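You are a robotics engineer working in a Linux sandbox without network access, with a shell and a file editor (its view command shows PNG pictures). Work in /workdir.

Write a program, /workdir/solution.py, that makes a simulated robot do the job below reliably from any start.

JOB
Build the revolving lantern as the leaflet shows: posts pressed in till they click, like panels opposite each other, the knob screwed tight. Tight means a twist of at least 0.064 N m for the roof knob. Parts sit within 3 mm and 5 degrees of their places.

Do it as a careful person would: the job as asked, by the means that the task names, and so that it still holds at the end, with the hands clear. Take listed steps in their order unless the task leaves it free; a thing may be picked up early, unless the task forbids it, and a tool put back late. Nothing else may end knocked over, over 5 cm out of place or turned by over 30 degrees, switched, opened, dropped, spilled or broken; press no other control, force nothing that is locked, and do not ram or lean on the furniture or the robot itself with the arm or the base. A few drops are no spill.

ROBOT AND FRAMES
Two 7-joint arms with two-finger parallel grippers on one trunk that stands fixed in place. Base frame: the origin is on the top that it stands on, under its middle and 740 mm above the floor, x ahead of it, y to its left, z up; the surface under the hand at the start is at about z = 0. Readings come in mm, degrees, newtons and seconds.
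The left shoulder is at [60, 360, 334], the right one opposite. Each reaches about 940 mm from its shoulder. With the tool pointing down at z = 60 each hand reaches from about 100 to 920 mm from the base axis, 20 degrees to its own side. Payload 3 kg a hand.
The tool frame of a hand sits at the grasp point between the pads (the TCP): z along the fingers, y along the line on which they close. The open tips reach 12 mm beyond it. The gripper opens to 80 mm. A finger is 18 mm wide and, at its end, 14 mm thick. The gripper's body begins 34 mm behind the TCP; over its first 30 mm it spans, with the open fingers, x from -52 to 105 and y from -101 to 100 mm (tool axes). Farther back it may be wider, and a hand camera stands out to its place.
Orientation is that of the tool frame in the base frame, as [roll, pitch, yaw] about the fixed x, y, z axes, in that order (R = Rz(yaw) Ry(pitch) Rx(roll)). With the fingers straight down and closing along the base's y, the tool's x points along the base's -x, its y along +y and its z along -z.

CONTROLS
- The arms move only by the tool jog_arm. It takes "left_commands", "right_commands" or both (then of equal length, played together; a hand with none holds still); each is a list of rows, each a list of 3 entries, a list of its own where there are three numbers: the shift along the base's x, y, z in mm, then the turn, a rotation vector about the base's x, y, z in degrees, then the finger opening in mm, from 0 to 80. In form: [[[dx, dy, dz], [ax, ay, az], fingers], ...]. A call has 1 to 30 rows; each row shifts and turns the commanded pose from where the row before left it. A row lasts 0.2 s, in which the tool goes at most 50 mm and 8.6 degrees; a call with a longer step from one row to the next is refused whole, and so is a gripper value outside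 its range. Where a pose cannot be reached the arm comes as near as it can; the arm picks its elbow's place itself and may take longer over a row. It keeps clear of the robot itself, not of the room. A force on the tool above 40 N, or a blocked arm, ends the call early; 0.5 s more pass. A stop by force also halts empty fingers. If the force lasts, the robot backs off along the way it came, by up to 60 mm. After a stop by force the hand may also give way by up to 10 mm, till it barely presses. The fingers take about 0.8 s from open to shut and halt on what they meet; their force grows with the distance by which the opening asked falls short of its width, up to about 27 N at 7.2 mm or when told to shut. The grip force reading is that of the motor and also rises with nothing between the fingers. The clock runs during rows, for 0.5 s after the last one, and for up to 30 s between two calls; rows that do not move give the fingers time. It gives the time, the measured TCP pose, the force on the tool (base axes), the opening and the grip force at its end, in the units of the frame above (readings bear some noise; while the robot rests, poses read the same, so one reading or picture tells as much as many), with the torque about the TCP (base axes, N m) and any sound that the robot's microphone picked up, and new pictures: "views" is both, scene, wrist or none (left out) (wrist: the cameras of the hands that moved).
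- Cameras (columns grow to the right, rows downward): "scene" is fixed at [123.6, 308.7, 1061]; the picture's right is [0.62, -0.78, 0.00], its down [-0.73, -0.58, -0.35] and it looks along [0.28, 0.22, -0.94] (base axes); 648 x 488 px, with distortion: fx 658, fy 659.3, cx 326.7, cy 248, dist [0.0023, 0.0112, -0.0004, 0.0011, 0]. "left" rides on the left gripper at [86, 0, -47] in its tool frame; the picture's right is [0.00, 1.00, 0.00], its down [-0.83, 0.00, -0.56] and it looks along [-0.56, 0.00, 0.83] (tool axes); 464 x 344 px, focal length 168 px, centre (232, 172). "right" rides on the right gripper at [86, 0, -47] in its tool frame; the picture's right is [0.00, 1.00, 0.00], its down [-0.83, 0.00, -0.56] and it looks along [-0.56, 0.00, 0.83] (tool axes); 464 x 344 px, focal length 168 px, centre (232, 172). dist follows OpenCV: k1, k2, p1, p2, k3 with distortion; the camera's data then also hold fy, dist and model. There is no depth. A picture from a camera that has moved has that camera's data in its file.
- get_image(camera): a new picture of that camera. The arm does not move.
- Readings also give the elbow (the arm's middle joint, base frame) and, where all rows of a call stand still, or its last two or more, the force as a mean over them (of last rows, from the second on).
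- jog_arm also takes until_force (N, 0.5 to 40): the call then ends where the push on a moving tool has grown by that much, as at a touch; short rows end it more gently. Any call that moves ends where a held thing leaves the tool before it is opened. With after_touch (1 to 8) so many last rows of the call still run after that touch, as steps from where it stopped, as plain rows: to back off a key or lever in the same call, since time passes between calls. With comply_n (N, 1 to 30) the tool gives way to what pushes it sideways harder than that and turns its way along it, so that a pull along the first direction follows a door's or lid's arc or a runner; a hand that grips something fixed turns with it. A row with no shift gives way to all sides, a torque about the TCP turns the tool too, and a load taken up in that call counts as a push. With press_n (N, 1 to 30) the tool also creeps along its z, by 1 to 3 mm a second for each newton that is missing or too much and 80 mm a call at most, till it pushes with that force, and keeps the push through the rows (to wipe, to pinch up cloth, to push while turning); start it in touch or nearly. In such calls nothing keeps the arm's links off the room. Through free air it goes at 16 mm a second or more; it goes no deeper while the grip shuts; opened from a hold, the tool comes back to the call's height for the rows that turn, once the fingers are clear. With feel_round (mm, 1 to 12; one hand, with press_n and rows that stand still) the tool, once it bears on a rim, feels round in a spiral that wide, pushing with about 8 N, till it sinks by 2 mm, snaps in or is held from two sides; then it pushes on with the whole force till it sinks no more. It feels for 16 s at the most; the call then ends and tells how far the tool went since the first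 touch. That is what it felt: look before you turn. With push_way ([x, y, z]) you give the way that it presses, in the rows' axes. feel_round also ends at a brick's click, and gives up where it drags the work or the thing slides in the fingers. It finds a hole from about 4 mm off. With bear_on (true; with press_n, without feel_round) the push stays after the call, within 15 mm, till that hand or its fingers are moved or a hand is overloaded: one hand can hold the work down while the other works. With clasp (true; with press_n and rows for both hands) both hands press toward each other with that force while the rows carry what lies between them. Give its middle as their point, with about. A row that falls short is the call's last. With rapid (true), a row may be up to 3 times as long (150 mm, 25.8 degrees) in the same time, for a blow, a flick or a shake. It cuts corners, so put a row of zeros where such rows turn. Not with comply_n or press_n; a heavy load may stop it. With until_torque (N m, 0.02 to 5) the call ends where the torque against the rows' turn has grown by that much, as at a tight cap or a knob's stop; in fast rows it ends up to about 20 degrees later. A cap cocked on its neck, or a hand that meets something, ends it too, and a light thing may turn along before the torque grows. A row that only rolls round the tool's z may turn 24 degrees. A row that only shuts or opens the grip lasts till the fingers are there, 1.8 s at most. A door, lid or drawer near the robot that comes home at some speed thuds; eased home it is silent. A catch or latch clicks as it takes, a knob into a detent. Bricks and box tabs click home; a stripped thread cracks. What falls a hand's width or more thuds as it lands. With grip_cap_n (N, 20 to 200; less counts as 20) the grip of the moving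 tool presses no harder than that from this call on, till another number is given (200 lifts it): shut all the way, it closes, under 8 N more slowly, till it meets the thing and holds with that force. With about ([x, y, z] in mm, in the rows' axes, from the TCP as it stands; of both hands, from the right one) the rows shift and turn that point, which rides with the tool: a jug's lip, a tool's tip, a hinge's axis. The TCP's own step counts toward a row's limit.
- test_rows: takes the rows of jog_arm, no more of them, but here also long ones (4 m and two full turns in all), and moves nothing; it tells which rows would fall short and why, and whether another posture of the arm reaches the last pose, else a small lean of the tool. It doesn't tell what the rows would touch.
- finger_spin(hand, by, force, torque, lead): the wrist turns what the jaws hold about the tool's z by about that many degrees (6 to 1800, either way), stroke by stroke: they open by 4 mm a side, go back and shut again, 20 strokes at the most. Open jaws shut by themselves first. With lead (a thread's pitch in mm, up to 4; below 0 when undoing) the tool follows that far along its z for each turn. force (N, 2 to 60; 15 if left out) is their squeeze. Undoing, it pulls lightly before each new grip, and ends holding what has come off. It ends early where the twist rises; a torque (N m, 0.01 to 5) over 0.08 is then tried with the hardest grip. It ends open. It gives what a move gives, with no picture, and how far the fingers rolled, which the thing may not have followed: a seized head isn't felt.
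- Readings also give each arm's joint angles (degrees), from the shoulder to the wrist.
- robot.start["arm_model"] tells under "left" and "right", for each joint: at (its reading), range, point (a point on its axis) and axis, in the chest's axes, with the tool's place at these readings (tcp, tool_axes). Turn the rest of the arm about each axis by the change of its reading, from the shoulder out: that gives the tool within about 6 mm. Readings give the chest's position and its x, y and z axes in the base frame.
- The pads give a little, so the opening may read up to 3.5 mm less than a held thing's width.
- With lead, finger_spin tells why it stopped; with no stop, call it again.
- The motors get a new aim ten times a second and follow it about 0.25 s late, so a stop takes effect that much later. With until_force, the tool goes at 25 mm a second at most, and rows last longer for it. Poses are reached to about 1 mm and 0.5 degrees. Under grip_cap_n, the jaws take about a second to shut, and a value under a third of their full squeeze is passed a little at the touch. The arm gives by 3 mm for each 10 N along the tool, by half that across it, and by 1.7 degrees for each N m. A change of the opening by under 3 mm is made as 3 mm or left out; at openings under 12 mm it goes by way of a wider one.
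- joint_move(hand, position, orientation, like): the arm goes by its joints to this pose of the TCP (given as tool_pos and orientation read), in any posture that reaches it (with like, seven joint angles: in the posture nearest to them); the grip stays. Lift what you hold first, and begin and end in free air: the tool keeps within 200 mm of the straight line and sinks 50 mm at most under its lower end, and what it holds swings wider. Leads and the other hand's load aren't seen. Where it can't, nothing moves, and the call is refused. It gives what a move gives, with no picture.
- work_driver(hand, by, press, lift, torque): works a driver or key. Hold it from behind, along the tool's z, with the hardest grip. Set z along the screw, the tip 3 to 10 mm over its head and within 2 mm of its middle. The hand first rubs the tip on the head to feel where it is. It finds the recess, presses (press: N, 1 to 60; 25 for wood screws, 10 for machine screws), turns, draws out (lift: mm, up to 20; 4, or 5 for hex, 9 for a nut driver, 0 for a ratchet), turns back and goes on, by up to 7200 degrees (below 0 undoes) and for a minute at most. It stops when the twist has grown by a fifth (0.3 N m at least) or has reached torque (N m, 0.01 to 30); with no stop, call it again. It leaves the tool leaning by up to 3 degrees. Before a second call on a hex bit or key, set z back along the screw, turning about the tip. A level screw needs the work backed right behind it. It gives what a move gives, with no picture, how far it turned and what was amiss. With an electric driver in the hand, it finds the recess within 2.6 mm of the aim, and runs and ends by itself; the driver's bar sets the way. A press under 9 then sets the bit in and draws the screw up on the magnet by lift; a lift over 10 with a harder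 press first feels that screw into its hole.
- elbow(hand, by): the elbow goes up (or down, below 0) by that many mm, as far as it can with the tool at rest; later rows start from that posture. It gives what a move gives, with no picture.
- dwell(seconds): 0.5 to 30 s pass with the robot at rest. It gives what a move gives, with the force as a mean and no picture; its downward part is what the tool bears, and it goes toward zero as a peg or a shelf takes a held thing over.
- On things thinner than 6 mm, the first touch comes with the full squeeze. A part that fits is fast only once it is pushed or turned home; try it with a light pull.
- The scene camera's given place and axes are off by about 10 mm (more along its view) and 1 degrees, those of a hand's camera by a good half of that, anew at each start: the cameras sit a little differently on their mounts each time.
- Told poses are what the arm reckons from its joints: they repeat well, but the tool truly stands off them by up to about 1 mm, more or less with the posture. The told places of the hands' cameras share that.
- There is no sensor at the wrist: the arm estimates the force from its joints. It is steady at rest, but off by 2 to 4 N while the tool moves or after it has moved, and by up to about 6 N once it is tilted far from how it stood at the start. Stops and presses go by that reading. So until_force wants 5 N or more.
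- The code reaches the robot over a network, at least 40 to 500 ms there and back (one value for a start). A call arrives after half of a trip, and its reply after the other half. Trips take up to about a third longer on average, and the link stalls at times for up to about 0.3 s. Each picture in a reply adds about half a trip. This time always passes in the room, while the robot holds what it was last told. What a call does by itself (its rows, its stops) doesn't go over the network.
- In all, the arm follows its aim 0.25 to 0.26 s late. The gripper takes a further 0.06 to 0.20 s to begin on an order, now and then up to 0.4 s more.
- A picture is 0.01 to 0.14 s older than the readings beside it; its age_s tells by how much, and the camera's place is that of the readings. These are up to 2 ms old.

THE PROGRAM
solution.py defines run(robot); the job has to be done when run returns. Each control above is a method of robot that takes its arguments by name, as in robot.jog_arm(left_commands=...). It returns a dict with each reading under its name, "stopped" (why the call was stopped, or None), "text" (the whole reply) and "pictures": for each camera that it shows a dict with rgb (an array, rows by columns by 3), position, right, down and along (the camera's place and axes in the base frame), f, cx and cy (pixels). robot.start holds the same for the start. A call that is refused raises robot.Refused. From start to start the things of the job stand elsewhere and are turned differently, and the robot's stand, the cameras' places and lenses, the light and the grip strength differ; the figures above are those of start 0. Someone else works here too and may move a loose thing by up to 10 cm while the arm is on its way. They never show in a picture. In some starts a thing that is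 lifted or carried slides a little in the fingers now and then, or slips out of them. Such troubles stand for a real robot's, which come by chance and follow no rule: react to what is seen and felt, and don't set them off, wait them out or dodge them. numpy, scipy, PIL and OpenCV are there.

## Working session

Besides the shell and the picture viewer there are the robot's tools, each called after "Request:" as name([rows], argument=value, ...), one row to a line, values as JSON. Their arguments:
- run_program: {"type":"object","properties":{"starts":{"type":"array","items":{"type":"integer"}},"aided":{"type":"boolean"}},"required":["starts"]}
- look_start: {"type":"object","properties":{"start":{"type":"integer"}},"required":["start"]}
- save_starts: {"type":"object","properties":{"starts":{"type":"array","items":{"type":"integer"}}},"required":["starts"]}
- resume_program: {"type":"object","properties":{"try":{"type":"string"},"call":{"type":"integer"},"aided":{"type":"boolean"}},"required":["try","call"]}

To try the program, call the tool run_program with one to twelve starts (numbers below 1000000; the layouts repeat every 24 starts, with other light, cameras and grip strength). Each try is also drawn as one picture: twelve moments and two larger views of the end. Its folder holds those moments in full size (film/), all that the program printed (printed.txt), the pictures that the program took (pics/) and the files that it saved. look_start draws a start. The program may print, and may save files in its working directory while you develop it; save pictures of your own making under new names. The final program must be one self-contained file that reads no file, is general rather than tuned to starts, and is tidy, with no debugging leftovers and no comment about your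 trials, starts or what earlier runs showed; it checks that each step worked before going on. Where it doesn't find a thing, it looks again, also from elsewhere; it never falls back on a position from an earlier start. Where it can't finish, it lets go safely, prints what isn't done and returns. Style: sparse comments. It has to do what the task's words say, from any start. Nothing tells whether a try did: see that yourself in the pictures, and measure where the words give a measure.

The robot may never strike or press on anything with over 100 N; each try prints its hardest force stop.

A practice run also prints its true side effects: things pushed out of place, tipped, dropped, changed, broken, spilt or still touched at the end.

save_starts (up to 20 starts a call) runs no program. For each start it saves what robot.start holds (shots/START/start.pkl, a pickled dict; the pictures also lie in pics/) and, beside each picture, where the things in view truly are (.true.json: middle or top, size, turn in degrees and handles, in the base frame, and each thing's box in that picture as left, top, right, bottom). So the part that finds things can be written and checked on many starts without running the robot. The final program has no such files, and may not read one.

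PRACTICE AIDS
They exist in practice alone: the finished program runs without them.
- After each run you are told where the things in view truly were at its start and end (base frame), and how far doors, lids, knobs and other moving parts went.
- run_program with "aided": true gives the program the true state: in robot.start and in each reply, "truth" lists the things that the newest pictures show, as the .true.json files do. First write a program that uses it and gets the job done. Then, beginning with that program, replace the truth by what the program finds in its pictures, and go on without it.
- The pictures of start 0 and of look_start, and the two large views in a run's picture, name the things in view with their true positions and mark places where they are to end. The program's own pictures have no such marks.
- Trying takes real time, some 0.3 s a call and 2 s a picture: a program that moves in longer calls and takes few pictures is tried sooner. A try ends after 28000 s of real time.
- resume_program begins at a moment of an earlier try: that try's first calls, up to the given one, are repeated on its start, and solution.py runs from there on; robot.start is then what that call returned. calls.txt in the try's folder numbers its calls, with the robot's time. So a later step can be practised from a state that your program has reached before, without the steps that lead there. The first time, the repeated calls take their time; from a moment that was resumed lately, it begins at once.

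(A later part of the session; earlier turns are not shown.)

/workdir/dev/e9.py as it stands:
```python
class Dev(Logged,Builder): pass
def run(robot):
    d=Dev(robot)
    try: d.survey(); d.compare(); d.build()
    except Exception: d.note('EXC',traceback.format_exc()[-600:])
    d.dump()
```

Request:
resume_program(try="020_start1", call=467, aided=true)

```text
start 1: the program ran to its end; ended at 1147 s after 16 calls; force stops 0; side effects: none; picture: runs/022_start1/film.png
truly, at the start (base frame, mm): lantern base middle [326.0, -86.0, 11.0], turned -101.0 degrees; red lantern panel middle [421.0, 395.0, 59.0], turned -94.0 degrees; yellow lantern panel middle [501.0, 390.0, 59.0], turned -94.0 degrees; red lantern panel middle [461.0, 392.0, 59.0], turned -94.0 degrees; yellow lantern panel middle [541.0, 387.0, 59.0], turned -94.0 degrees; round lamp middle [300.0, 362.0, 12.0], turned 163.0 degrees; brass spindle middle [261.0, 274.0, 56.0], turned -89.0 degrees; picture drum middle [493.0, -48.0, 29.0], turned 36.0 degrees; top frame middle [139.0, 59.0, 6.0], turned 178.0 degrees; lantern roof middle [447.0, 99.0, 36.0], turned -101.0 degrees; grooved post middle [441.0, 275.0, 75.0], turned -89.0 degrees; grooved post middle [396.0, 275.0, 75.0], turned -89.0 degrees; grooved post middle [351.0, 275.0, 75.0], turned -89.0 degrees; grooved post middle [306.0, 274.0, 75.0], turned -89.0 degrees; roof knob middle [325.0, 189.0, 13.0], turned -175.0 degrees; lantern leaflet middle [651.0, 8.0, 133.0], turned -88.0 degrees
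truly, at the end (base frame, mm): lantern base middle [325.0, -85.0, 11.0], turned -103.0 degrees; yellow lantern panel middle [336.0, -32.0, 76.0], turned -13.0 degrees; red lantern panel middle [272.0, -73.0, 76.0], turned -102.0 degrees; top frame middle [325.0, -85.0, 138.0], turned 76.0 degrees; lantern roof middle [325.0, -85.0, 172.0], turned -105.0 degrees; grooved post middle [389.0, -44.0, 78.0], turned -102.0 degrees; grooved post middle [284.0, -20.0, 78.0], turned -103.0 degrees; roof knob middle [325.0, -85.0, 215.0], turned 43.0 degrees; fluted roller middle [345.0, -345.0, 81.0], turned -90.0 degrees; ringed roller middle [255.0, -345.0, 70.0], turned -90.0 degrees; feed guide middle [421.0, -345.0, 46.0], turned -90.0 degrees; roller holder middle [330.0, -345.0, 12.0], turned -90.0 degrees; lantern leaflet middle [651.0, 8.0, 133.0], turned -88.0 degrees; post holder middle [351.0, 274.0, 10.0], turned 90.0 degrees
```

```bash
cd /workdir; sed 's/  */ /g' runs/022_start1/notes.txt | cut -c1-300
```

```text
spin r t985 [324.9 -84.1 214.8] F[-1. 0.2 -1.4] M[0.02, -0.16, 0.07] gap 38.9/0 fingers rolled: 1140.0 | strokes: 7
spin r t1049 [324.7 -84.9 214.4] F[-1.7 1. -0.4] M[-0.12, -0.21, -0.02] gap 38.9/0 fingers rolled: 900.0 | strokes: 6
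spin r t1073 [325. -85.1 214.3] F[-1.6 -0.3 -0.2] M[0.1, -0.14, 0.04] gap 38.6/0 fingers rolled: 87.0 | strokes: 3 | stopped: the twist at the wrist rose to the torque asked for
 base [324.0, -85.0, 11.0] -102 0 | roof [325.0, -85.0, 172.0] -101 0 | knob [325.0, -85.0, 215.0] 48 0
spin 0.10 r t1086 [325.6 -84.8 214.3] F[-1.6 0.3 -0.2] M[-0.03, -0.1, 0.08] gap 38.6/0 fingers rolled: 2.0 | strokes: 2 | stopped: the twist at the wrist rose to the torque asked for
 base [324.0, -85.0, 11.0] -103 0 | roof [325.0, -85.0, 172.0] -102 0 | knob [325.0, -85.0, 215.0] 47 0
spin 0.10 r t1099 [325.8 -84.8 213.9] F[-1.7 1.7 0.2] M[-0.15, -0.26, 0.03] gap 39.2/0 fingers rolled: 2.0 | strokes: 2 | stopped: the twist at the wrist rose to the torque asked for
 base [324.0, -85.0, 11.0] -103 0 | roof [325.0, -85.0, 172.0] -102 0 | knob [325.0, -85.0, 215.0] 46 0
spin 0.13 r t1111 [325.7 -85.1 213.5] F[-2.7 0. -0.8] M[-0.06, -0.34, -0.06] gap 39.4/0 fingers rolled: 2.0 | strokes: 2 | stopped: the twist at the wrist rose to the torque asked for
 base [324.0, -85.0, 11.0] -103 0 | roof [324.0, -85.0, 172.0] -102 0 | knob [324.0, -85.0, 215.0] 46 0
spin 0.16 r t1124 [325.8 -85.5 213.2] F[-0.9 0. -0.9] M[-0.01, -0.08, 0.08] gap 39.7/0 fingers rolled: 12.0 | strokes: 2 | stopped: the twist at the wrist rose to the torque asked for
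 base [324.0, -85.0, 11.0] -103 0 | roof [325.0, -85.0, 172.0] -103 0 | knob [325.0, -85.0, 215.0] 46 0
spin 0.20 r t1137 [325.5 -85.7 213.2] F[-0.8 1.6 0.2] M[-0.05, -0.01, -0.03] gap 38.3/0 fingers rolled: 17.0 | strokes: 2 | stopped: the twist at the wrist rose to the torque asked for
 base [324.0, -85.0, 11.0] -103 0 | roof [324.0, -85.0, 172.0] -103 0 | knob [324.0, -85.0, 215.0] 45 0
spin 0.30 r t1146 [324.9 -84.7 212.9] F[-0.7 1.5 -1. ] M[-0.06, -0.28, 0.06] gap 39.4/0 fingers rolled: 60.0 | strokes: 1
 base [325.0, -85.0, 11.0] -103 0 | roof [325.0, -85.0, 172.0] -105 0 | knob [325.0, -85.0, 215.0] 43 0
```

```bash
cd /workdir && ls && wc -l src/*.py dev/dlib.py dev/e9.py && cat src/a_geom.py src/b_vision.py src/c_parts.py
```

```text
dev
pics
runs
shots
solution.py
src
start0
tmp
   80 src/a_geom.py
  207 src/b_vision.py
  211 src/c_parts.py
  189 src/d_arm.py
   77 src/e_space.py
  190 src/f_find.py
  364 src/g_handle.py
  146 src/g_look.py
  273 src/h_build.py
   53 dev/dlib.py
    6 dev/e9.py
 1796 total
"""Builds the revolving lantern with two arms, guided by the hand cameras and by touch."""
import itertools

import cv2
import numpy as np
from scipy.spatial.transform import Rotation

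UP = np.array([0.0, 0.0, 1.0])
HANDS = ("left", "right")


# ---------------------------------------------------------------- geometry

def turn(vector):
    return Rotation.from_rotvec(np.radians(np.asarray(vector, float))).as_matrix()


def turn_of(matrix):
    return np.degrees(Rotation.from_matrix(matrix[:3, :3]).as_rotvec())


def pose(position=(0, 0, 0), rotation=None):
    result = np.eye(4)
    result[:3, 3] = position
    if rotation is not None:
        result[:3, :3] = rotation
    return result


def flat(x=0.0, y=0.0, z=0.0, yaw=0.0):
    return pose((x, y, z), turn((0, 0, yaw)))


def nudge(six):
    return pose(six[:3], turn(six[3:6]))


def moved(frame, shift):
    return pose(frame[:3, 3] + shift, frame[:3, :3])


def swayed(frame, six, pivot=(0, 0, 0)):
    """The frame shifted and turned along the room's axes, about a point of its own."""
    axes = turn(six[3:6]) @ frame[:3, :3]
    return pose(apply(frame, pivot) + six[:3] - axes @ pivot, axes)


def inverse(frame):
    return pose(-frame[:3, :3].T @ frame[:3, 3], frame[:3, :3].T)


def apply(frame, points):
    return np.asarray(points, float) @ frame[:3, :3].T + frame[:3, 3]


def unit(vectors):
    vectors = np.asarray(vectors, float)
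    return vectors / np.maximum(np.linalg.norm(vectors, axis=-1, keepdims=True), 1e-9)


def wrap(angle, period=360.0):
    return (angle + period / 2) % period - period / 2


def yaw_of(frame):
    return np.degrees(np.arctan2(frame[1, 0], frame[0, 0]))


def lean_of(frame):
    return np.degrees(np.arccos(np.clip(frame[2, 2], -1, 1)))


def downward(yaw, tilt=0.0):
    """Tool axes with the hand camera facing `yaw` and the fingers tipped that way by `tilt`."""
    return turn((0, 0, yaw)) @ turn((0, -tilt, 0)) @ np.diag([-1.0, 1.0, -1.0])


def apart(a, b):
    return np.linalg.norm(a[:3, 3] - b[:3, 3])


# ---------------------------------------------------------------- pictures and edge fitting

# How the log colour changes across an edge, towards its marked side.
ANY, DARK, LIGHT, RED, GREEN, BRASS, WHITE = range(7)
CONTRASTS = np.array([(0, 0, 0), (-0.33, -0.33, -0.33), (0.33, 0.33, 0.33), (1, -1, 0),
                      (-1, 1, 0), (0.5, 0.5, -1), (-1, 0, 1)])


class View:
    def __init__(self, picture, hand, tool, gap):
        self.rgb = np.asarray(picture["rgb"], np.float32)
        axes = np.column_stack([picture["right"], picture["down"], picture["along"]])
        self.told = pose(picture["position"], Rotation.from_matrix(axes).as_matrix())
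        self.camera = self.told
        self.focal = np.array([picture["f"], picture.get("fy", picture["f"])], float)
        self.centre = np.array([picture["cx"], picture["cy"]], float) - 0.5
        self.dist = np.asarray(picture.get("dist", np.zeros(5)), float)
        self.hand, self.tool, self.gap, self.fingers = hand, tool, gap, fingers(gap)

    def project(self, points, camera=None):
        local = apply(inverse(self.camera if camera is None else camera), points)
        xy = local[..., :2] / np.maximum(local[..., 2:], 1e-3)
        r2 = np.minimum((xy ** 2).sum(-1, keepdims=True), 4.0)
        return xy * (1 + r2 * (self.dist[0] + r2 * self.dist[1])) * self.focal + self.centre

    def inside(self, pixels, margin=2.0):
        size = np.array(self.rgb.shape[1::-1]) - 1
        return ((pixels >= margin) & (pixels <= size - margin)).all(-1)

    def sample(self, pixels, image=None):
        grid = np.clip(pixels, -10, 2000).astype(np.float32)
        image = self.rgb if image is None else image
        return cv2.remap(image, grid, None, cv2.INTER_LINEAR, borderMode=cv2.BORDER_REPLICATE)


class Shape:
    """A rigid part: sampled edges, turned surfaces and the convex solids that hide things."""

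    def __init__(self):
        self.edges = np.zeros((0, 10))
        self.cones = []
        self.solids = []

    def add(self, points, along, side, kind):
        rows = [np.broadcast_to(part, points.shape) for part in (points, along, side)]
        self.edges = np.vstack([self.edges, np.column_stack(rows + [np.full(len(points), kind)])])

    def line(self, a, b, side=(0, 0, 0), kind=ANY, count=12):
        a, b = np.asarray(a, float), np.asarray(b, float)
        self.add(a + np.linspace(0.14, 0.86, count)[:, None] * (b - a) if count < 6 else
                 a + np.linspace(0.05, 0.95, count)[:, None] * (b - a), unit(b - a), side, kind)

    def square(self, half, z, kind=ANY, count=16, at=(0, 0), inward=True):
        for k in range(4):
            frame = flat(*at, z, 90 * k)
            a, b = apply(frame, [(half, -half, 0), (half, half, 0)])
            self.line(a, b, frame[:3, 0] * (-1 if inward else 1), kind, count)

    def ring(self, radius, z, kind=ANY, count=24, at=(0, 0), side=None):
        angle = np.arange(count) * 2 * np.pi / count
        out = np.column_stack([np.cos(angle), np.sin(angle), 0 * angle])
        self.add(out * radius + (*at, z), np.cross(UP, out), -out if side is None else side, kind)

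    def block(self, low, high, frame=np.eye(4)):
        normals = np.vstack([frame[:3, :3].T, -frame[:3, :3].T])
        self.solids.append((normals, np.concatenate([high, np.negative(low)]) + normals @ frame[:3, 3]))

    def cone(self, r0, z0, r1, z1, kind=ANY, count=6, at=(0, 0), sides=12):
        angle = np.arange(sides) * 2 * np.pi / sides
        slope = (r1 - r0) / (z1 - z0)
        normals = np.column_stack([np.cos(angle), np.sin(angle), np.full(sides, -slope)])
        shrink = np.cos(np.pi / sides) if sides > 4 else 1.0
        offsets = (r0 - slope * z0) - (1 - shrink) * max(r0, r1) + normals[:, :2] @ at
        scale = np.hypot(1, slope)
        self.solids.append((np.vstack([normals / scale, UP, -UP]), np.append(offsets / scale, [z1, -z0])))
        if count:
            self.cones.append((r0, z0, r1, z1, kind, count, np.array([*at, 0.0])))

    def outline(self, eye):
        """All edges as seen from `eye`, the outlines of the turned surfaces included."""
        rows = [self.edges]
        for r0, z0, r1, z1, kind, count, at in self.cones:
            d = eye - at
            cosine = (r0 + (r1 - r0) * (d[2] - z0) / (z1 - z0)) / max(np.hypot(d[0], d[1]), 1e-6)
            for sign in (-1, 1):
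                angle = np.arctan2(d[1], d[0]) + sign * np.arccos(np.clip(cosine, -1, 1))
                out = np.array([np.cos(angle), np.sin(angle), 0.0])
                a, b = at + out * r0 + UP * z0, at + out * r1 + UP * z1
                block = np.zeros((count, 10))
                block[:, :3] = a + np.linspace(0.15, 0.85, count)[:, None] * (b - a)
                block[:, 3:6] = unit(b - a) if abs(cosine) < 0.95 else 0.0
                block[:, 6:9], block[:, 9] = -out, kind
                rows.append(block)
        return np.vstack(rows)

    def hides(self, frame, eye, points, grow=-0.3):
        back = inverse(frame)
        eye, points = apply(back, eye), apply(back, points)
        hidden = np.zeros(len(points), bool)
        for normals, offsets in self.solids:
            room = offsets + grow - normals @ eye
            rate = (points - eye) @ normals.T
            cross = room / np.where(np.abs(rate) < 1e-9, 1e-9, rate)
            enter = np.where(rate < 0, cross, 0).max(1)
            leave = np.where(rate >= 0, cross, 1).min(1)
            hidden |= np.maximum(enter, 0) < np.minimum(leave, 1)
        return hidden


def fingers(gap):
    shape = Shape()
    for side in (-1, 1):
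        for inner, outer, z0, z1 in ((1, 14, -6, 9.5), (8, 22, -16, -6), (10, 27, -70, -16)):
            ys = sorted([side * (gap / 2 + inner), side * (gap / 2 + outer)])
            shape.block((-9, ys[0], z0), (9, ys[1], z1))
    shape.block((-30, -105, -90), (30, 105, -36))
    return shape


class Sight:
    """The edges of one part that one picture should show."""

    def __init__(self, view, camera, shape, frame, others=()):
        self.view = view
        eye = camera[:3, 3]
        edges = shape.outline(apply(inverse(frame), eye))
        points = apply(frame, edges[:, :3])
        pixels = view.project(points, camera)
        along = view.project(apply(frame, edges[:, :3] + 0.1 * edges[:, 3:6]), camera) - pixels
        side = view.project(apply(frame, edges[:, :3] + 0.1 * edges[:, 6:9]), camera) - pixels
        depth = (points - eye) @ camera[:3, 2]
        keep = view.inside(pixels, 3) & (depth > 20)
        keep &= np.linalg.norm(along, axis=1) * depth > 0.015 * view.focal[0]
        keep &= ~shape.hides(frame, eye, points)
        for other, where in others:
            keep &= ~other.hides(where, eye, points - 2.0 * unit(points - eye), 0.7)
        if shape.solids:
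            keep &= ~view.fingers.hides(view.tool, eye, points - 2.0 * unit(points - eye), 0.6)
        normal = unit(along[:, ::-1] * (1, -1))
        normal *= np.where((normal * side).sum(1) < 0, -1, 1)[:, None]
        self.keep, self.points, self.pixels = keep, edges[keep, :3], pixels[keep]
        self.normal, self.kinds = normal[keep], edges[keep, 9].astype(int)

    def profile(self, reach):
        """Edge strength across each edge point, in half pixels out to `reach`."""
        steps = np.arange(-2 * reach - 4, 2 * reach + 5) * 0.5
        line = self.pixels[:, None] + steps[None, :, None] * self.normal[:, None]
        tangent = self.normal[:, None, ::-1] * (1, -1)
        colours = sum(self.view.sample(line + k * tangent) for k in (-0.8, 0, 0.8)) / 3
        slope = np.linalg.norm(colours[:, 5:-3] + colours[:, 6:-2] - colours[:, 3:-5] - colours[:, 2:-6], axis=2)
        change = np.log(colours[:, 7:-1] + 12) - np.log(colours[:, 1:-7] + 12)
        agree = np.einsum("nkc,nc->nk", change, CONTRASTS[self.kinds])
        gate = np.where(self.kinds[:, None] == ANY, 1.0, np.clip((agree - 0.01) / 0.07, 0, 1))
        gate = gate * self.view.inside(line[:, 4:-4], 1)
        return slope / 2, gate

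    def measure(self, reach):
        """Up to three picture edges for each point: offsets along its normal, and weights."""
        slope, gate = self.profile(reach)
        left, mid, right = slope[:, :-2], slope[:, 1:-1], slope[:, 2:]
        near = cv2.dilate(slope.astype(np.float32), np.ones((1, 7), np.uint8))[:, 1:-1]
        worth = np.where((mid >= left) & (mid > right) & (mid > 0.55 * near), mid * gate[:, 1:-1], 0)
        where = np.arange(mid.shape[1]) + 1 + 0.5 * (left - right) / np.minimum(left - 2 * mid + right, -1e-6)
        best = np.argsort(-worth, axis=1)[:, :3]
        worth = np.take_along_axis(worth, best, 1)
        self.offsets = np.take_along_axis(where, best, 1) * 0.5 - reach
        self.weights = np.clip((worth - 6) / 22, 0, 1) * (worth > 0.3 * worth[:, :1])


def fit(layout, spread, reaches=(6, 4, 2, 2), start=None):
    """Fits the parameters of `layout` to the pictures; gives them and the shares met of all edges and of the level ones."""
    spread = np.asarray(spread, float)
    x = np.zeros(len(spread)) if start is None else np.array(start, float)
    for reach in reaches:
        sights = [Sight(*entry) for entry in layout(x)]
        if sum(len(s.points) for s in sights) < 8:
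            return x, 0.0, 0.0
        used = [i for i, s in enumerate(sights) if len(s.points)]
        for i in used:
            sights[i].measure(reach)

        def shifts(values):
            entries = layout(values)
            return np.concatenate([
                ((sights[i].view.project(apply(entries[i][3], sights[i].points), entries[i][1])
                  - sights[i].pixels) * sights[i].normal).sum(1) for i in used])

        slopes = np.column_stack([shifts(x + step) / 0.01 for step in np.eye(len(x)) * 0.01])
        offsets = np.vstack([sights[i].offsets for i in used])
        weights = np.vstack([sights[i].weights for i in used])
        change = np.zeros(len(x))
        for width in np.geomspace(reach * 0.6, reach * 0.25, 5):
            miss = offsets - (slopes @ change)[:, None]
            votes = weights * np.exp(-0.5 * (miss / width) ** 2)
            pick = votes.argmax(1)[:, None]
            weight = np.take_along_axis(votes, pick, 1)[:, 0] / 0.6 ** 2
            normal = slopes.T @ (slopes * weight[:, None]) + np.diag(spread ** -2.0)
            target = np.take_along_axis(offsets, pick, 1)[:, 0]
            change = np.linalg.solve(normal, slopes.T @ (weight * target) - x / spread ** 2)
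        x = x + change
    met = ((np.abs(miss) < 0.9) & (weights > 0.15)).any(1)
    level = np.concatenate([np.abs(sights[i].normal[:, 1]) > 0.6 for i in used])
    source = np.concatenate([np.full(len(sights[i].points), id(sights[i].view)) for i in used])
    shares = [met[source == key].mean() for key in set(source) if (source == key).mean() > 0.08]
    return x, float(min(np.mean(shares), min(shares) + 0.1)), float(met[level].sum() / max(level.sum(), 4))


# ---------------------------------------------------------------- the kit (mm; each part's origin is its foot)

BASE_TOP, SOCKET = 22.0, 54.0
CORNERS = [(SOCKET, SOCKET), (-SOCKET, SOCKET), (-SOCKET, -SOCKET), (SOCKET, -SOCKET)]
RACK_PITCH, PANEL_PITCH = 45.0, 40.0
SLIM = ("post", "panel", "spindle")


def base_shape():
    shape = Shape()
    shape.square(68, 22, ANY, 20)
    shape.square(70, 0, RED, 10)
    shape.ring(18.6, 22, ANY, 24)
    for corner in CORNERS:
        shape.square(5.6, 22, DARK, 4, corner)
    shape.block((-68, -68, 0), (68, 68, 22))
    shape.block((-70, -70, 0), (70, 70, 4))
    return shape


def lamp_shape():
    shape = Shape()
    shape.cone(18, 0, 18, 21.6, WHITE, 6)
    shape.ring(17.9, 21.6, LIGHT, 32)
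    shape.ring(18, 0, WHITE, 24)
    shape.ring(5.2, 21.6, DARK, 16)
    return shape


def spindle_shape():
    shape = Shape()
    for r0, z0, r1, z1, count in ((3, 1.5, 3, 21, 5), (6.8, 23, 6.8, 36, 5), (6.8, 36, 5, 41.1, 2), (2.9, 42, 2.9, 85, 14),
                                  (5.35, 85, 5.35, 88.3, 0), (2, 88.3, 2, 99.2, 4), (2, 99.2, 0.6, 104, 2)):
        shape.cone(r0, z0, r1, z1, BRASS, count)
    shape.ring(5.35, 88.3, ANY, 12)
    shape.ring(5, 41.1, ANY, 10)
    shape.ring(6.8, 23.2, BRASS, 12)
    return shape


def drum_shape():
    shape = Shape()
    shape.cone(28, 0.2, 28, 49.8, ANY, 8)
    shape.cone(21, 50, 21, 55, count=0)
    shape.cone(6, 55, 6, 58, count=0)
    shape.ring(28, 49.8, LIGHT, 32)
    shape.ring(28, 0.2, ANY, 32, side=UP)
    shape.ring(6.05, 58, ANY, 16)
    shape.ring(2.1, 58, DARK, 8)
    return shape


def post_shape():
    shape = Shape()
    for k in range(4):
        x, y = flat(yaw=90 * k)[:3, :2].T
        for side in (-y, y):
            groove, corner = 9.05 * x + 2.05 * side, 9.05 * (x + side)
            mouth = 7.8 * x + 3.7 * side + 122.9 * UP
            shape.line(groove + 21 * UP, groove + 119.8 * UP, -side, DARK, 12)
            shape.line(groove + 13 * UP, corner + 13 * UP, count=3)
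            shape.line(groove + 119.8 * UP, corner + 119.8 * UP, count=3)
            shape.line(mouth, 7.8 * (x + side) + 122.9 * UP, count=3)
            shape.line(groove + 119.8 * UP, mouth, count=2)
            shape.line(mouth, mouth - 3.4 * x, -side, DARK, 3)
        shape.line(9.05 * (x + y) + 119.8 * UP, 7.8 * (x + y) + 122.9 * UP, count=2)
        shape.line(9.05 * (x + y) + 13 * UP, 9.05 * (x + y) + 119.8 * UP, count=12)
        shape.line(4.5 * (x - y), 4.5 * (x + y), count=4)
        shape.line(5.5 * (x + y) + 2 * UP, 5.5 * (x + y) + 13 * UP, count=3)
        shape.block((3.4, 3.4, 119.8), (8, 8, 122.9), flat(yaw=90 * k))
    shape.block((-9, -9, 13), (9, 9, 119.8))
    shape.block((-4.5, -4.5, 0), (4.5, 4.5, 13))
    shape.cone(4.15, 122.9, 4.15, 133.7, ANY, 4)
    shape.cone(4.15, 133.7, 2.25, 137, ANY, 2)
    shape.ring(2.25, 137, ANY, 10)
    return shape


def panel_shape():
    shape = Shape()
    for y in (-1.5, 1.5):
        corners = [(-49, y, 0), (49, y, 0), (49, y, 108), (-49, y, 108)]
        for a, b in zip(corners, corners[1:] + corners[:1]):
            shape.line(a, b, count=14)
    for x, z in itertools.product((-49, 49), (0, 108)):
        shape.line((x, -1.5, z), (x, 1.5, z), count=3)
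    shape.block((-49, -1.5, 0), (49, 1.5, 108))
    return shape


def frame_shape():
    shape = Shape()
    for z, count in ((11, 20), (0, 10)):
        shape.square(68, z, ANY if z else RED, count)
        shape.square(40, z, ANY if z else RED, count * 2 // 3, inward=False)
    for k, corner in enumerate(CORNERS):
        shape.ring(4.45, 11, ANY, 10, corner)
        shape.block((40, -68, 0), (68, 68, 11), flat(yaw=90 * k))
    return shape


def roof_shape():
    shape = Shape()
    shape.square(66, 17, ANY, 20)
    shape.square(66, 13, GREEN, 10)
    shape.block((-66, -66, 13), (66, 66, 17))
    shape.block((-39, -39, 0), (39, 39, 13))
    shape.cone(66, 17, 40, 24, count=0, sides=4)
    shape.cone(40, 24, 9, 43, count=0, sides=4)
    shape.cone(10.9, 44, 10.9, 61, ANY, 4)
    shape.ring(10.9, 61, ANY, 20)
    shape.cone(2.8, 61, 2.8, 71, BRASS, 3)
    shape.ring(2.1, 72, ANY, 8)
    return shape


def knob_shape():
    shape = Shape()
    for r0, z0, r1, z1, count in ((13, 0, 12.8, 17, 8), (12, 17.3, 5.5, 21, 2), (5.5, 21, 7.7, 27, 3),
                                  (7.7, 27, 4.7, 32, 3), (4.7, 32, 0.6, 36, 3)):
        shape.cone(r0, z0, r1, z1, BRASS, count)
    shape.ring(13, 0, ANY, 24)
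    shape.ring(12.3, 17.3, ANY, 24)
    shape.ring(3.2, 0, DARK, 10)
    return shape


def slab_shape(x, y, height):
    shape = Shape()
    for z in (0, height):
        corners = [(-x, -y, z), (x, -y, z), (x, y, z), (-x, y, z)]
        for a, b in zip(corners, corners[1:] + corners[:1]):
            shape.line(a, b, count=int(np.linalg.norm(np.subtract(a, b)) / 10) + 2)
    shape.block((-x, -y, 0), (x, y, height))
    return shape


SHAPES = {"base": base_shape(), "lamp": lamp_shape(), "spindle": spindle_shape(), "drum": drum_shape(),
          "post": post_shape(), "panel": panel_shape(), "frame": frame_shape(), "roof": roof_shape(),
          "knob": knob_shape(), "rack": slab_shape(112, 22, 19), "stand": slab_shape(40, 75, 22)}


# The share of its edges that a picture shows of a thing whose place is right.
FAIR = {"base": 0.7, "lamp": 0.7, "spindle": 0.7, "drum": 0.62, "post": 0.68, "panel": 0.68, "frame": 0.7,
        "roof": 0.62, "knob": 0.62}


class Thing:
    """A part with its frame in the room; `slot` is its frame in its holder's, `seat` that in the base's once it is fitted."""

    def __init__(self, kind, frame=None, colour=None, holder=None, slot=None):
        self.kind, self.frame, self.colour, self.holder, self.slot = kind, frame, colour, holder, slot
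        self.shape = SHAPES[kind]
        self.seat = None

    @property
    def place(self):
        return self.frame[:3, 3]


def refine(kind, frame, views, others, shift, reaches):
    """Fits a thing that rests near `frame` to the views."""
    slim = kind in SLIM
    pivot = (0, 0, 14) if kind == "knob" else (0, 0, 0)
    lean = 2.0 if slim or kind == "knob" else 0.05
    spread = (shift, shift, 0.5, lean, lean, 10.0 if kind == "knob" else max(shift, 1))

    def layout(x):
        return [(view, view.camera, SHAPES[kind], swayed(frame, x, pivot), others) for view in views]

    x, share, level = fit(layout, spread, reaches)
    if slim and shift > 1.5:
        along = unit((frame - views[-1].camera)[:2, 3])
        starts = [x + np.append(step * along, np.zeros(4)) for step in (-5, -2.5, 2.5, 5)]
        if kind == "panel":
            starts += [np.append(np.zeros(3), frame[:3, :3] @ (lean, 0, yaw)) for lean in (-5, 0, 5) for yaw in (-4, 0, 4)]
        tries = [fit(layout, spread, (3, 2, 2), start) for start in starts]
        x, share, _ = max([(x, share, level + 0.08)] + tries, key=lambda entry: entry[1] + entry[2])
    return x, share, layout


def refine_group(parts, frame, views, others, pivot=(0, 0, 0), shift=5.0, reaches=(5, 3, 2, 2)):
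    """Fits parts (shape, seat) that move as one on the table; gives the share of edges met and their frame."""
    hiders = [others + [(shape, frame @ seat) for shape, seat in parts[:k] + parts[k + 1:]] for k in range(len(parts))]

    def layout(x):
        where = swayed(frame, x, pivot)
        return [(view, view.camera, shape, where @ seat, hider) for view in views for (shape, seat), hider in zip(parts, hiders)]

    x, share, _ = fit(layout, (shift, shift, 0.5, 0.05, 0.05, 12 if any(pivot) else shift), reaches)
    return share, swayed(frame, x, pivot)


def panel_ends(view, held):
    """For a held panel, which is seen edge on: its lower near and upper far corner, and how well the picture
    supports each row as the place of either."""
    corners = np.array([(49, 0, 0), (49, 0, 108), (-49, 0, 108)]) * (np.sign(held[0, 0]), 1, 1)
    foot, knee, tail = view.project(apply(view.tool @ held, corners))
    steps, supports = np.arange(-32, 24, 0.5), []
    for end in (foot, tail):
        way = unit(end - knee)
        line = end + steps[:, None] * way + np.array([-4.5, -0.7, 0, 0.7, 4.5])[:, None, None] * way[::-1] * (1, -1)
        colours = np.log(view.sample(line) + 12)
        change = colours - np.median(colours[2, :12], axis=0)
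        unlike = np.linalg.norm(change - 0.6 * change.mean(2, keepdims=True), axis=2)
        middle, beside = unlike[1:4].min(0), unlike[[0, 4]].mean(0)
        support = 0.5 * np.cumsum(np.clip((0.62 * beside - middle) / (0.2 * beside + 0.02), -1, 1))
        order = np.argsort(line[2, :, 1])
        supports.append((line[2, order, 1], support[order]))
    return corners[[0, 2]], supports
```

```bash
cd /workdir && cat src/d_arm.py src/e_space.py
```

```text
# ---------------------------------------------------------------- arms

MOUNT = np.array([86.0, 0.0, -47.0])
MOUNT_AXES = turn((0, -34.24, 0)) @ turn((0, 0, 90))
HAND_CORNERS = np.array([(x, y, z) for z in (-42, -85) for x, y in
                         ((110, 0), (-54, 0), (22, 102), (22, -102), (-22, 102), (-22, -102))])


class Failed(Exception):
    pass


class Arm:
    def __init__(self, robot, hand):
        self.robot, self.hand, self.reading = robot, hand, robot.start
        model = robot.start["arm_model"][hand]
        self.axes = unit(model["axis"])
        self.points = np.array(model["point"]) + robot.start["chest position"]
        self.rest = np.array(model["at"])
        self.limits = np.array(model["range"])
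        axes = Rotation.from_matrix(np.transpose(model["tool_axes"])).as_matrix()
        self.rest_tool = pose(np.add(model["tcp"], robot.start["chest position"]), axes)
        self.shoulder = self.points[0]
        self.sense = np.sign(self.axes[0, 2])
        self.opening = 80.0
        self.refusal = None
        self.lens = np.zeros(6)

    @property
    def tool(self):
        angles = self.reading[self.hand + "_orientation"]
        return pose(self.reading[self.hand + "_tool_pos"], Rotation.from_euler("xyz", angles, degrees=True).as_matrix())

    @property
    def gap(self):
        return self.reading[self.hand + "_finger_gap"]

    @property
    def force(self):
        return np.array(self.reading[self.hand + "_wrist_force"])

    @property
    def joints(self):
        return np.array(self.reading[self.hand + "_joint angles"])

    @property
    def heard(self):
        return any(word in line for line in self.reading["text"].split("\n") if line.startswith("heard")
                   for word in ("snap", "click"))

    def chain(self, joints):
        """Tool poses and each joint's axis and point, for many sets of joint angles."""
        frames = np.tile(np.eye(4), (len(joints), 1, 1))
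        axes, points = [], []
        for axis, point, angle in zip(self.axes, self.points, np.radians(joints - self.rest).T):
            axes.append(frames[:, :3, :3] @ axis)
            points.append(frames[:, :3, :3] @ point + frames[:, :3, 3])
            link = np.tile(np.eye(4), (len(joints), 1, 1))
            link[:, :3, :3] = Rotation.from_rotvec(angle[:, None] * axis).as_matrix()
            link[:, :3, 3] = point - link[:, :3, :3] @ point
            frames = frames @ link
        return frames @ self.rest_tool, np.stack(axes, 1), np.stack(points, 1)

    def bearing(self, position):
        offset = np.asarray(position)[..., :2] - self.shoulder[:2]
        return np.degrees(np.arctan2(offset[..., 1], offset[..., 0])), np.linalg.norm(offset, axis=-1)

    def solve(self, tools):
        """Elbow-up joint angles for many tool poses, and how far each falls short."""
        tools = np.asarray(tools)
        heading = self.bearing(tools[:, :3, 3] - 200 * tools[:, :3, 2])[0]
        yaw = np.degrees(np.arctan2(-tools[:, 0, 1], tools[:, 1, 1]))
        joints = np.tile([0.0, 15.0, 0.0, 115.0, 0.0, 50.0, 0.0], (len(tools), 1))
        joints[:, 0] = self.sense * heading
        joints[:, 6] = wrap(self.sense * (heading - yaw) + 45) - 45
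        for _ in range(30):
            reached, axes, points = self.chain(joints)
            twist = Rotation.from_matrix(tools[:, :3, :3] @ reached[:, :3, :3].transpose(0, 2, 1)).as_rotvec()
            error = np.hstack([(tools - reached)[:, :3, 3], 300 * twist])
            slopes = np.concatenate([np.cross(axes, reached[:, None, :3, 3] - points), 300 * axes], 2)
            slopes[:, 2] = 0
            step = np.linalg.solve(slopes @ slopes.transpose(0, 2, 1) + 150 * np.eye(7), slopes @ error[..., None])[..., 0]
            joints += np.degrees(step) / np.maximum(1, np.abs(step).max(1, keepdims=True) / 0.3)
            joints[:, 3] = np.clip(joints[:, 3], 30, 200)
        return joints, np.linalg.norm(error, axis=1)

    def strain(self, tools):
        """Zero for an easy pose; grows near the arm's limits and the robot's body, and is 20 or more beyond them."""
        tools = np.asarray(tools)
        joints, short = self.solve(tools)
        low = (np.array([-140, -180, -1, 50, -80, -10, -145]) - joints) / np.array([15, 20, 1, 16, 50, 18, 43])
        high = (joints - np.array([140, 75, 1, 159, 80, 150, 55])) / np.array([15, 20, 1, 12, 50, 18, 43])
        high[:, 3] = np.minimum(high[:, 3], 1.24)
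        over = np.maximum(np.maximum(low, high), 0)
        wrist = tools[:, :3, 3] - 210 * tools[:, :3, 2]
        corners = HAND_CORNERS @ tools[:, :3, :3].transpose(0, 2, 1) + tools[:, None, :3, 3]
        near = [(350 - np.linalg.norm(wrist - self.shoulder, axis=1)) / 72,
                (np.where(corners[..., 2] < 160, 106, 85) - self.bearing(corners)[1]).max(1) / 18]
        column = self.shoulder[:2] * (1, -1)
        near.append((210 - np.linalg.norm(wrist[:, :2] - column, axis=1)) / 26)
        near.append((130 - np.linalg.norm(corners[..., :2] - column, axis=2).min(1)) / 20)
        near.append((85 - np.linalg.norm(corners[..., :2], axis=2).min(1)) / 30)
        near.append((170 - np.linalg.norm(wrist[:, :2], axis=1)) / 40)
        over = np.column_stack([over, np.maximum(np.transpose(near), 0)])
        return (over ** 2).sum(1) * 2.5 + 20 * (over > 1.25).any(1) + np.minimum(short / 2, 50) * (short > 2)

    def rows(self, tools, start=None, step=45.0, swing=8.0):
        rows, last = [], self.tool if start is None else start
        for tool in tools:
            shift, twist = (tool - last)[:3, 3], turn_of(tool[:3, :3] @ last[:3, :3].T)
            count = int(max(1, np.ceil(np.linalg.norm(shift) / step), np.ceil(np.linalg.norm(twist) / swing)))
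            rows += [[(shift / count).tolist(), (twist / count).tolist(), float(self.opening)]] * count
            last = tool
        return rows

    def rest_rows(self, count):
        return [[[0.0] * 3, [0.0] * 3, float(self.opening)]] * count

    def call(self, name, **arguments):
        self.reading = getattr(self.robot, name)(**arguments)
        return self.reading

    def jog(self, rows, look=False, **options):
        """Plays the rows; true if all of them ran without a stop."""
        for first in range(0, len(rows), 30):
            if look and first + 30 >= len(rows):
                options["views"] = "wrist"
            self.call("jog_arm", **{self.hand + "_commands": rows[first:first + 30]}, **options)
            if self.reading["stopped"] or "out of reach" in self.reading["text"]:
                return False
        return True

    def go(self, *tools, step=45.0, swing=8.0, rest=0, look=False, **options):
        return self.jog(self.rows(tools, None, step, swing) + self.rest_rows(rest + look), look, **options)

    def grip(self, opening, **options):
        self.opening = float(np.clip(opening, 0, 80))
        return self.jog(self.rest_rows(2), **options)

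    def view(self):
        picture = self.reading.get("pictures", {}).get(self.hand)
        if picture is None:
            picture = self.robot.get_image(camera=self.hand)["pictures"][self.hand]
        view = View(picture, self.hand, self.tool, self.gap)
        view.told = pose(apply(self.tool, MOUNT), view.told[:3, :3])
        view.camera = view.told @ nudge(self.lens)
        return view

    def route(self, start, goal, height):
        """Up, round the shoulder at a safe radius without unwinding the wrist, and down."""
        (a0, r0), (a1, r1) = self.bearing(start[:3, 3]), self.bearing(goal[:3, 3])
        yaws, leans = [], []
        for tool, angle in ((start, a0), (goal, a1)):
            yaw = np.degrees(np.arctan2(-tool[0, 1], tool[1, 1]))
            yaws.append(angle - self.sense * (wrap(self.sense * (angle - yaw) + 45) - 45))
            leans.append(turn_of(downward(yaw).T @ tool[:3, :3]))
        z0, z1 = max(start[2, 3], height), max(goal[2, 3], height)
        count = int(max(1, np.ceil(abs(a1 - a0) / 20), np.ceil(abs(yaws[1] - yaws[0]) / 40)))
        tools = []
        for t in np.linspace(0, 1, count + 1):
            angle, radius = np.radians(a0 + t * (a1 - a0)), r0 + t * (r1 - r0)
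            radius += max(0, 380 - radius) * min(1, 2.5 * min(t, 1 - t)) * min(1, abs(a1 - a0) / 40)
            x, y = self.shoulder[:2] + radius * np.array([np.cos(angle), np.sin(angle)])
            axes = downward(yaws[0] + t * (yaws[1] - yaws[0])) @ turn(leans[0] + t * (leans[1] - leans[0]))
            tools.append(pose((x, y, z0 + t * (z1 - z0)), axes))
        return tools[int(z0 == start[2, 3]):] + ([goal] if z1 > goal[2, 3] else [])

    def reaches(self, tools):
        try:
            reply = self.robot.test_rows(**{self.hand + "_commands": self.rows(tools, None, 2000, 170)})
        except self.robot.Refused:
            return False
        self.refusal = reply["text"][:200]
        return "every row is in reach" in reply["text"]

    def swing(self, tool):
        angles = Rotation.from_matrix(tool[:3, :3]).as_euler("xyz", degrees=True)
        try:
            self.call("joint_move", hand=self.hand, position=tool[:3, 3].tolist(), orientation=angles.tolist(),
                      like=self.solve([tool])[0][0].tolist())
        except self.robot.Refused:
            raise Failed("the %s hand has no way to %s" % (self.hand, tool[:3, 3].round()))

    def raise_elbow(self):
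        _, _, points = self.chain(np.vstack([self.joints, self.solve([self.tool])[0]]))
        if np.linalg.norm(points[0, 3] - points[1, 3]) > 70 and points[1, 3, 2] > points[0, 3, 2] + 3:
            self.call("elbow", hand=self.hand, by=float(points[1, 3, 2] - points[0, 3, 2]))


# ---------------------------------------------------------------- free space

CELL = 4.0
GRID = np.stack(np.meshgrid(np.arange(-120, 800, CELL), np.arange(-480, 1000, CELL), indexing="ij"), -1)


def lift(points, z):
    return np.concatenate([points, np.full(points.shape[:-1] + (1,), float(z))], -1)


def cells(points):
    index = np.round((points[..., :2] - GRID[0, 0]) / CELL).astype(int)
    return np.clip(index[..., 0], 0, GRID.shape[0] - 1), np.clip(index[..., 1], 0, GRID.shape[1] - 1)


def disc(radius):
    size = 2 * int(round(radius / CELL)) + 1
    return cv2.getStructuringElement(cv2.MORPH_ELLIPSE, (size, size))


def box_points(low, high, pitch=7.0):
    axes = [np.linspace(a, b, int(np.ceil((b - a) / pitch)) + 1) for a, b in zip(low, high)]
    points = np.stack(np.meshgrid(*axes), -1).reshape(-1, 3)
    return points[(np.isclose(points, low) | np.isclose(points, high)).any(1)]


HAND_BODY = np.vstack([box_points((-23, -103, -100), (23, 103, -33), 9), box_points((-54, -18, -88), (-24, 18, -40)),
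                       box_points((72, -15, -88), (111, 15, -44)), box_points((24, -5, -100), (76, 5, -70), 10),
                       box_points((-30, -104, -160), (30, -40, -104), 15),
                       [turn((0, 0, yaw)) @ (min(30 - z / 7, 52), 0, z) for yaw in range(0, 360, 15) for z in range(-220, -100, 13)]])


def finger_points(gap):
    one = np.vstack([box_points((-9, gap / 2, -12), (9, gap / 2 + 16, 12)),
                     box_points((-10, gap / 2 + 8, -33), (10, gap / 2 + 27, -24))])
    return np.vstack([one, one * (1, -1, 1)])


def height_map(things):
    heights = np.zeros(GRID.shape[:2], np.float32)
    for shape, frame in things:
        (i0, i1), (j0, j1) = cells(frame[:3, 3] + np.array([[-150], [150]]))
        local = apply(inverse(frame), lift(GRID[i0:i1, j0:j1], 0))
        for normals, offsets in shape.solids:
            rate = normals @ frame[2, :3]
            room = offsets + 0.5 * CELL * np.sqrt(np.maximum(1 - rate ** 2, 0)) - local @ normals.T
            cross = room / np.where(np.abs(rate) < 1e-6, 1e-6, rate)
            top = np.where(rate > -1e-6, cross, 1e4).min(-1)
            foot = np.where(rate > -1e-6, -1e4, cross).max(-1)
            heights[i0:i1, j0:j1] = np.maximum(heights[i0:i1, j0:j1], np.where(top > foot, top, 0))
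    return heights


class Space:
    """Tells how near a hand comes to what stands on the table."""

    MARGINS = ((0, 60.0), (4, 5.0), (8, 1.5), (16, 0.6), (28, 0.25))

    def __init__(self, heights, clutter):
        self.levels = [cv2.dilate(heights, disc(margin)) for margin, _ in self.MARGINS]
        self.clutter = [cv2.dilate(clutter, disc(margin)) for margin in (0, 16)]

    def cost(self, arm, tools, gap, carried=np.zeros((0, 3))):
        tools = np.asarray(tools)
        points = np.vstack([HAND_BODY, finger_points(gap), carried])
        world = points @ tools[:, :3, :3].transpose(0, 2, 1) + tools[:, None, :3, 3]
        wrist = arm.chain(arm.solve(tools)[0])[2][:, 5]
        ball = 68 * unit(box_points((-1, -1, -1), (1, 1, 0), 0.4))
        world = np.concatenate([wrist[:, None] + ball, world], 1)
        body = np.arange(world.shape[1]) < len(ball) + len(HAND_BODY)
        where, z = cells(world), world[..., 2]
        cost = sum(np.minimum((z < heights[where]).sum(1) / 4.0, 1.0) * price for heights, price in zip(self.clutter, (20, 4)))
        for (margin, price), heights in zip(self.MARGINS, self.levels):
            cost += price * (z < heights[where] + np.where(body, min(2 + margin / 2, 7), -4)).any(1)
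        return cost
```

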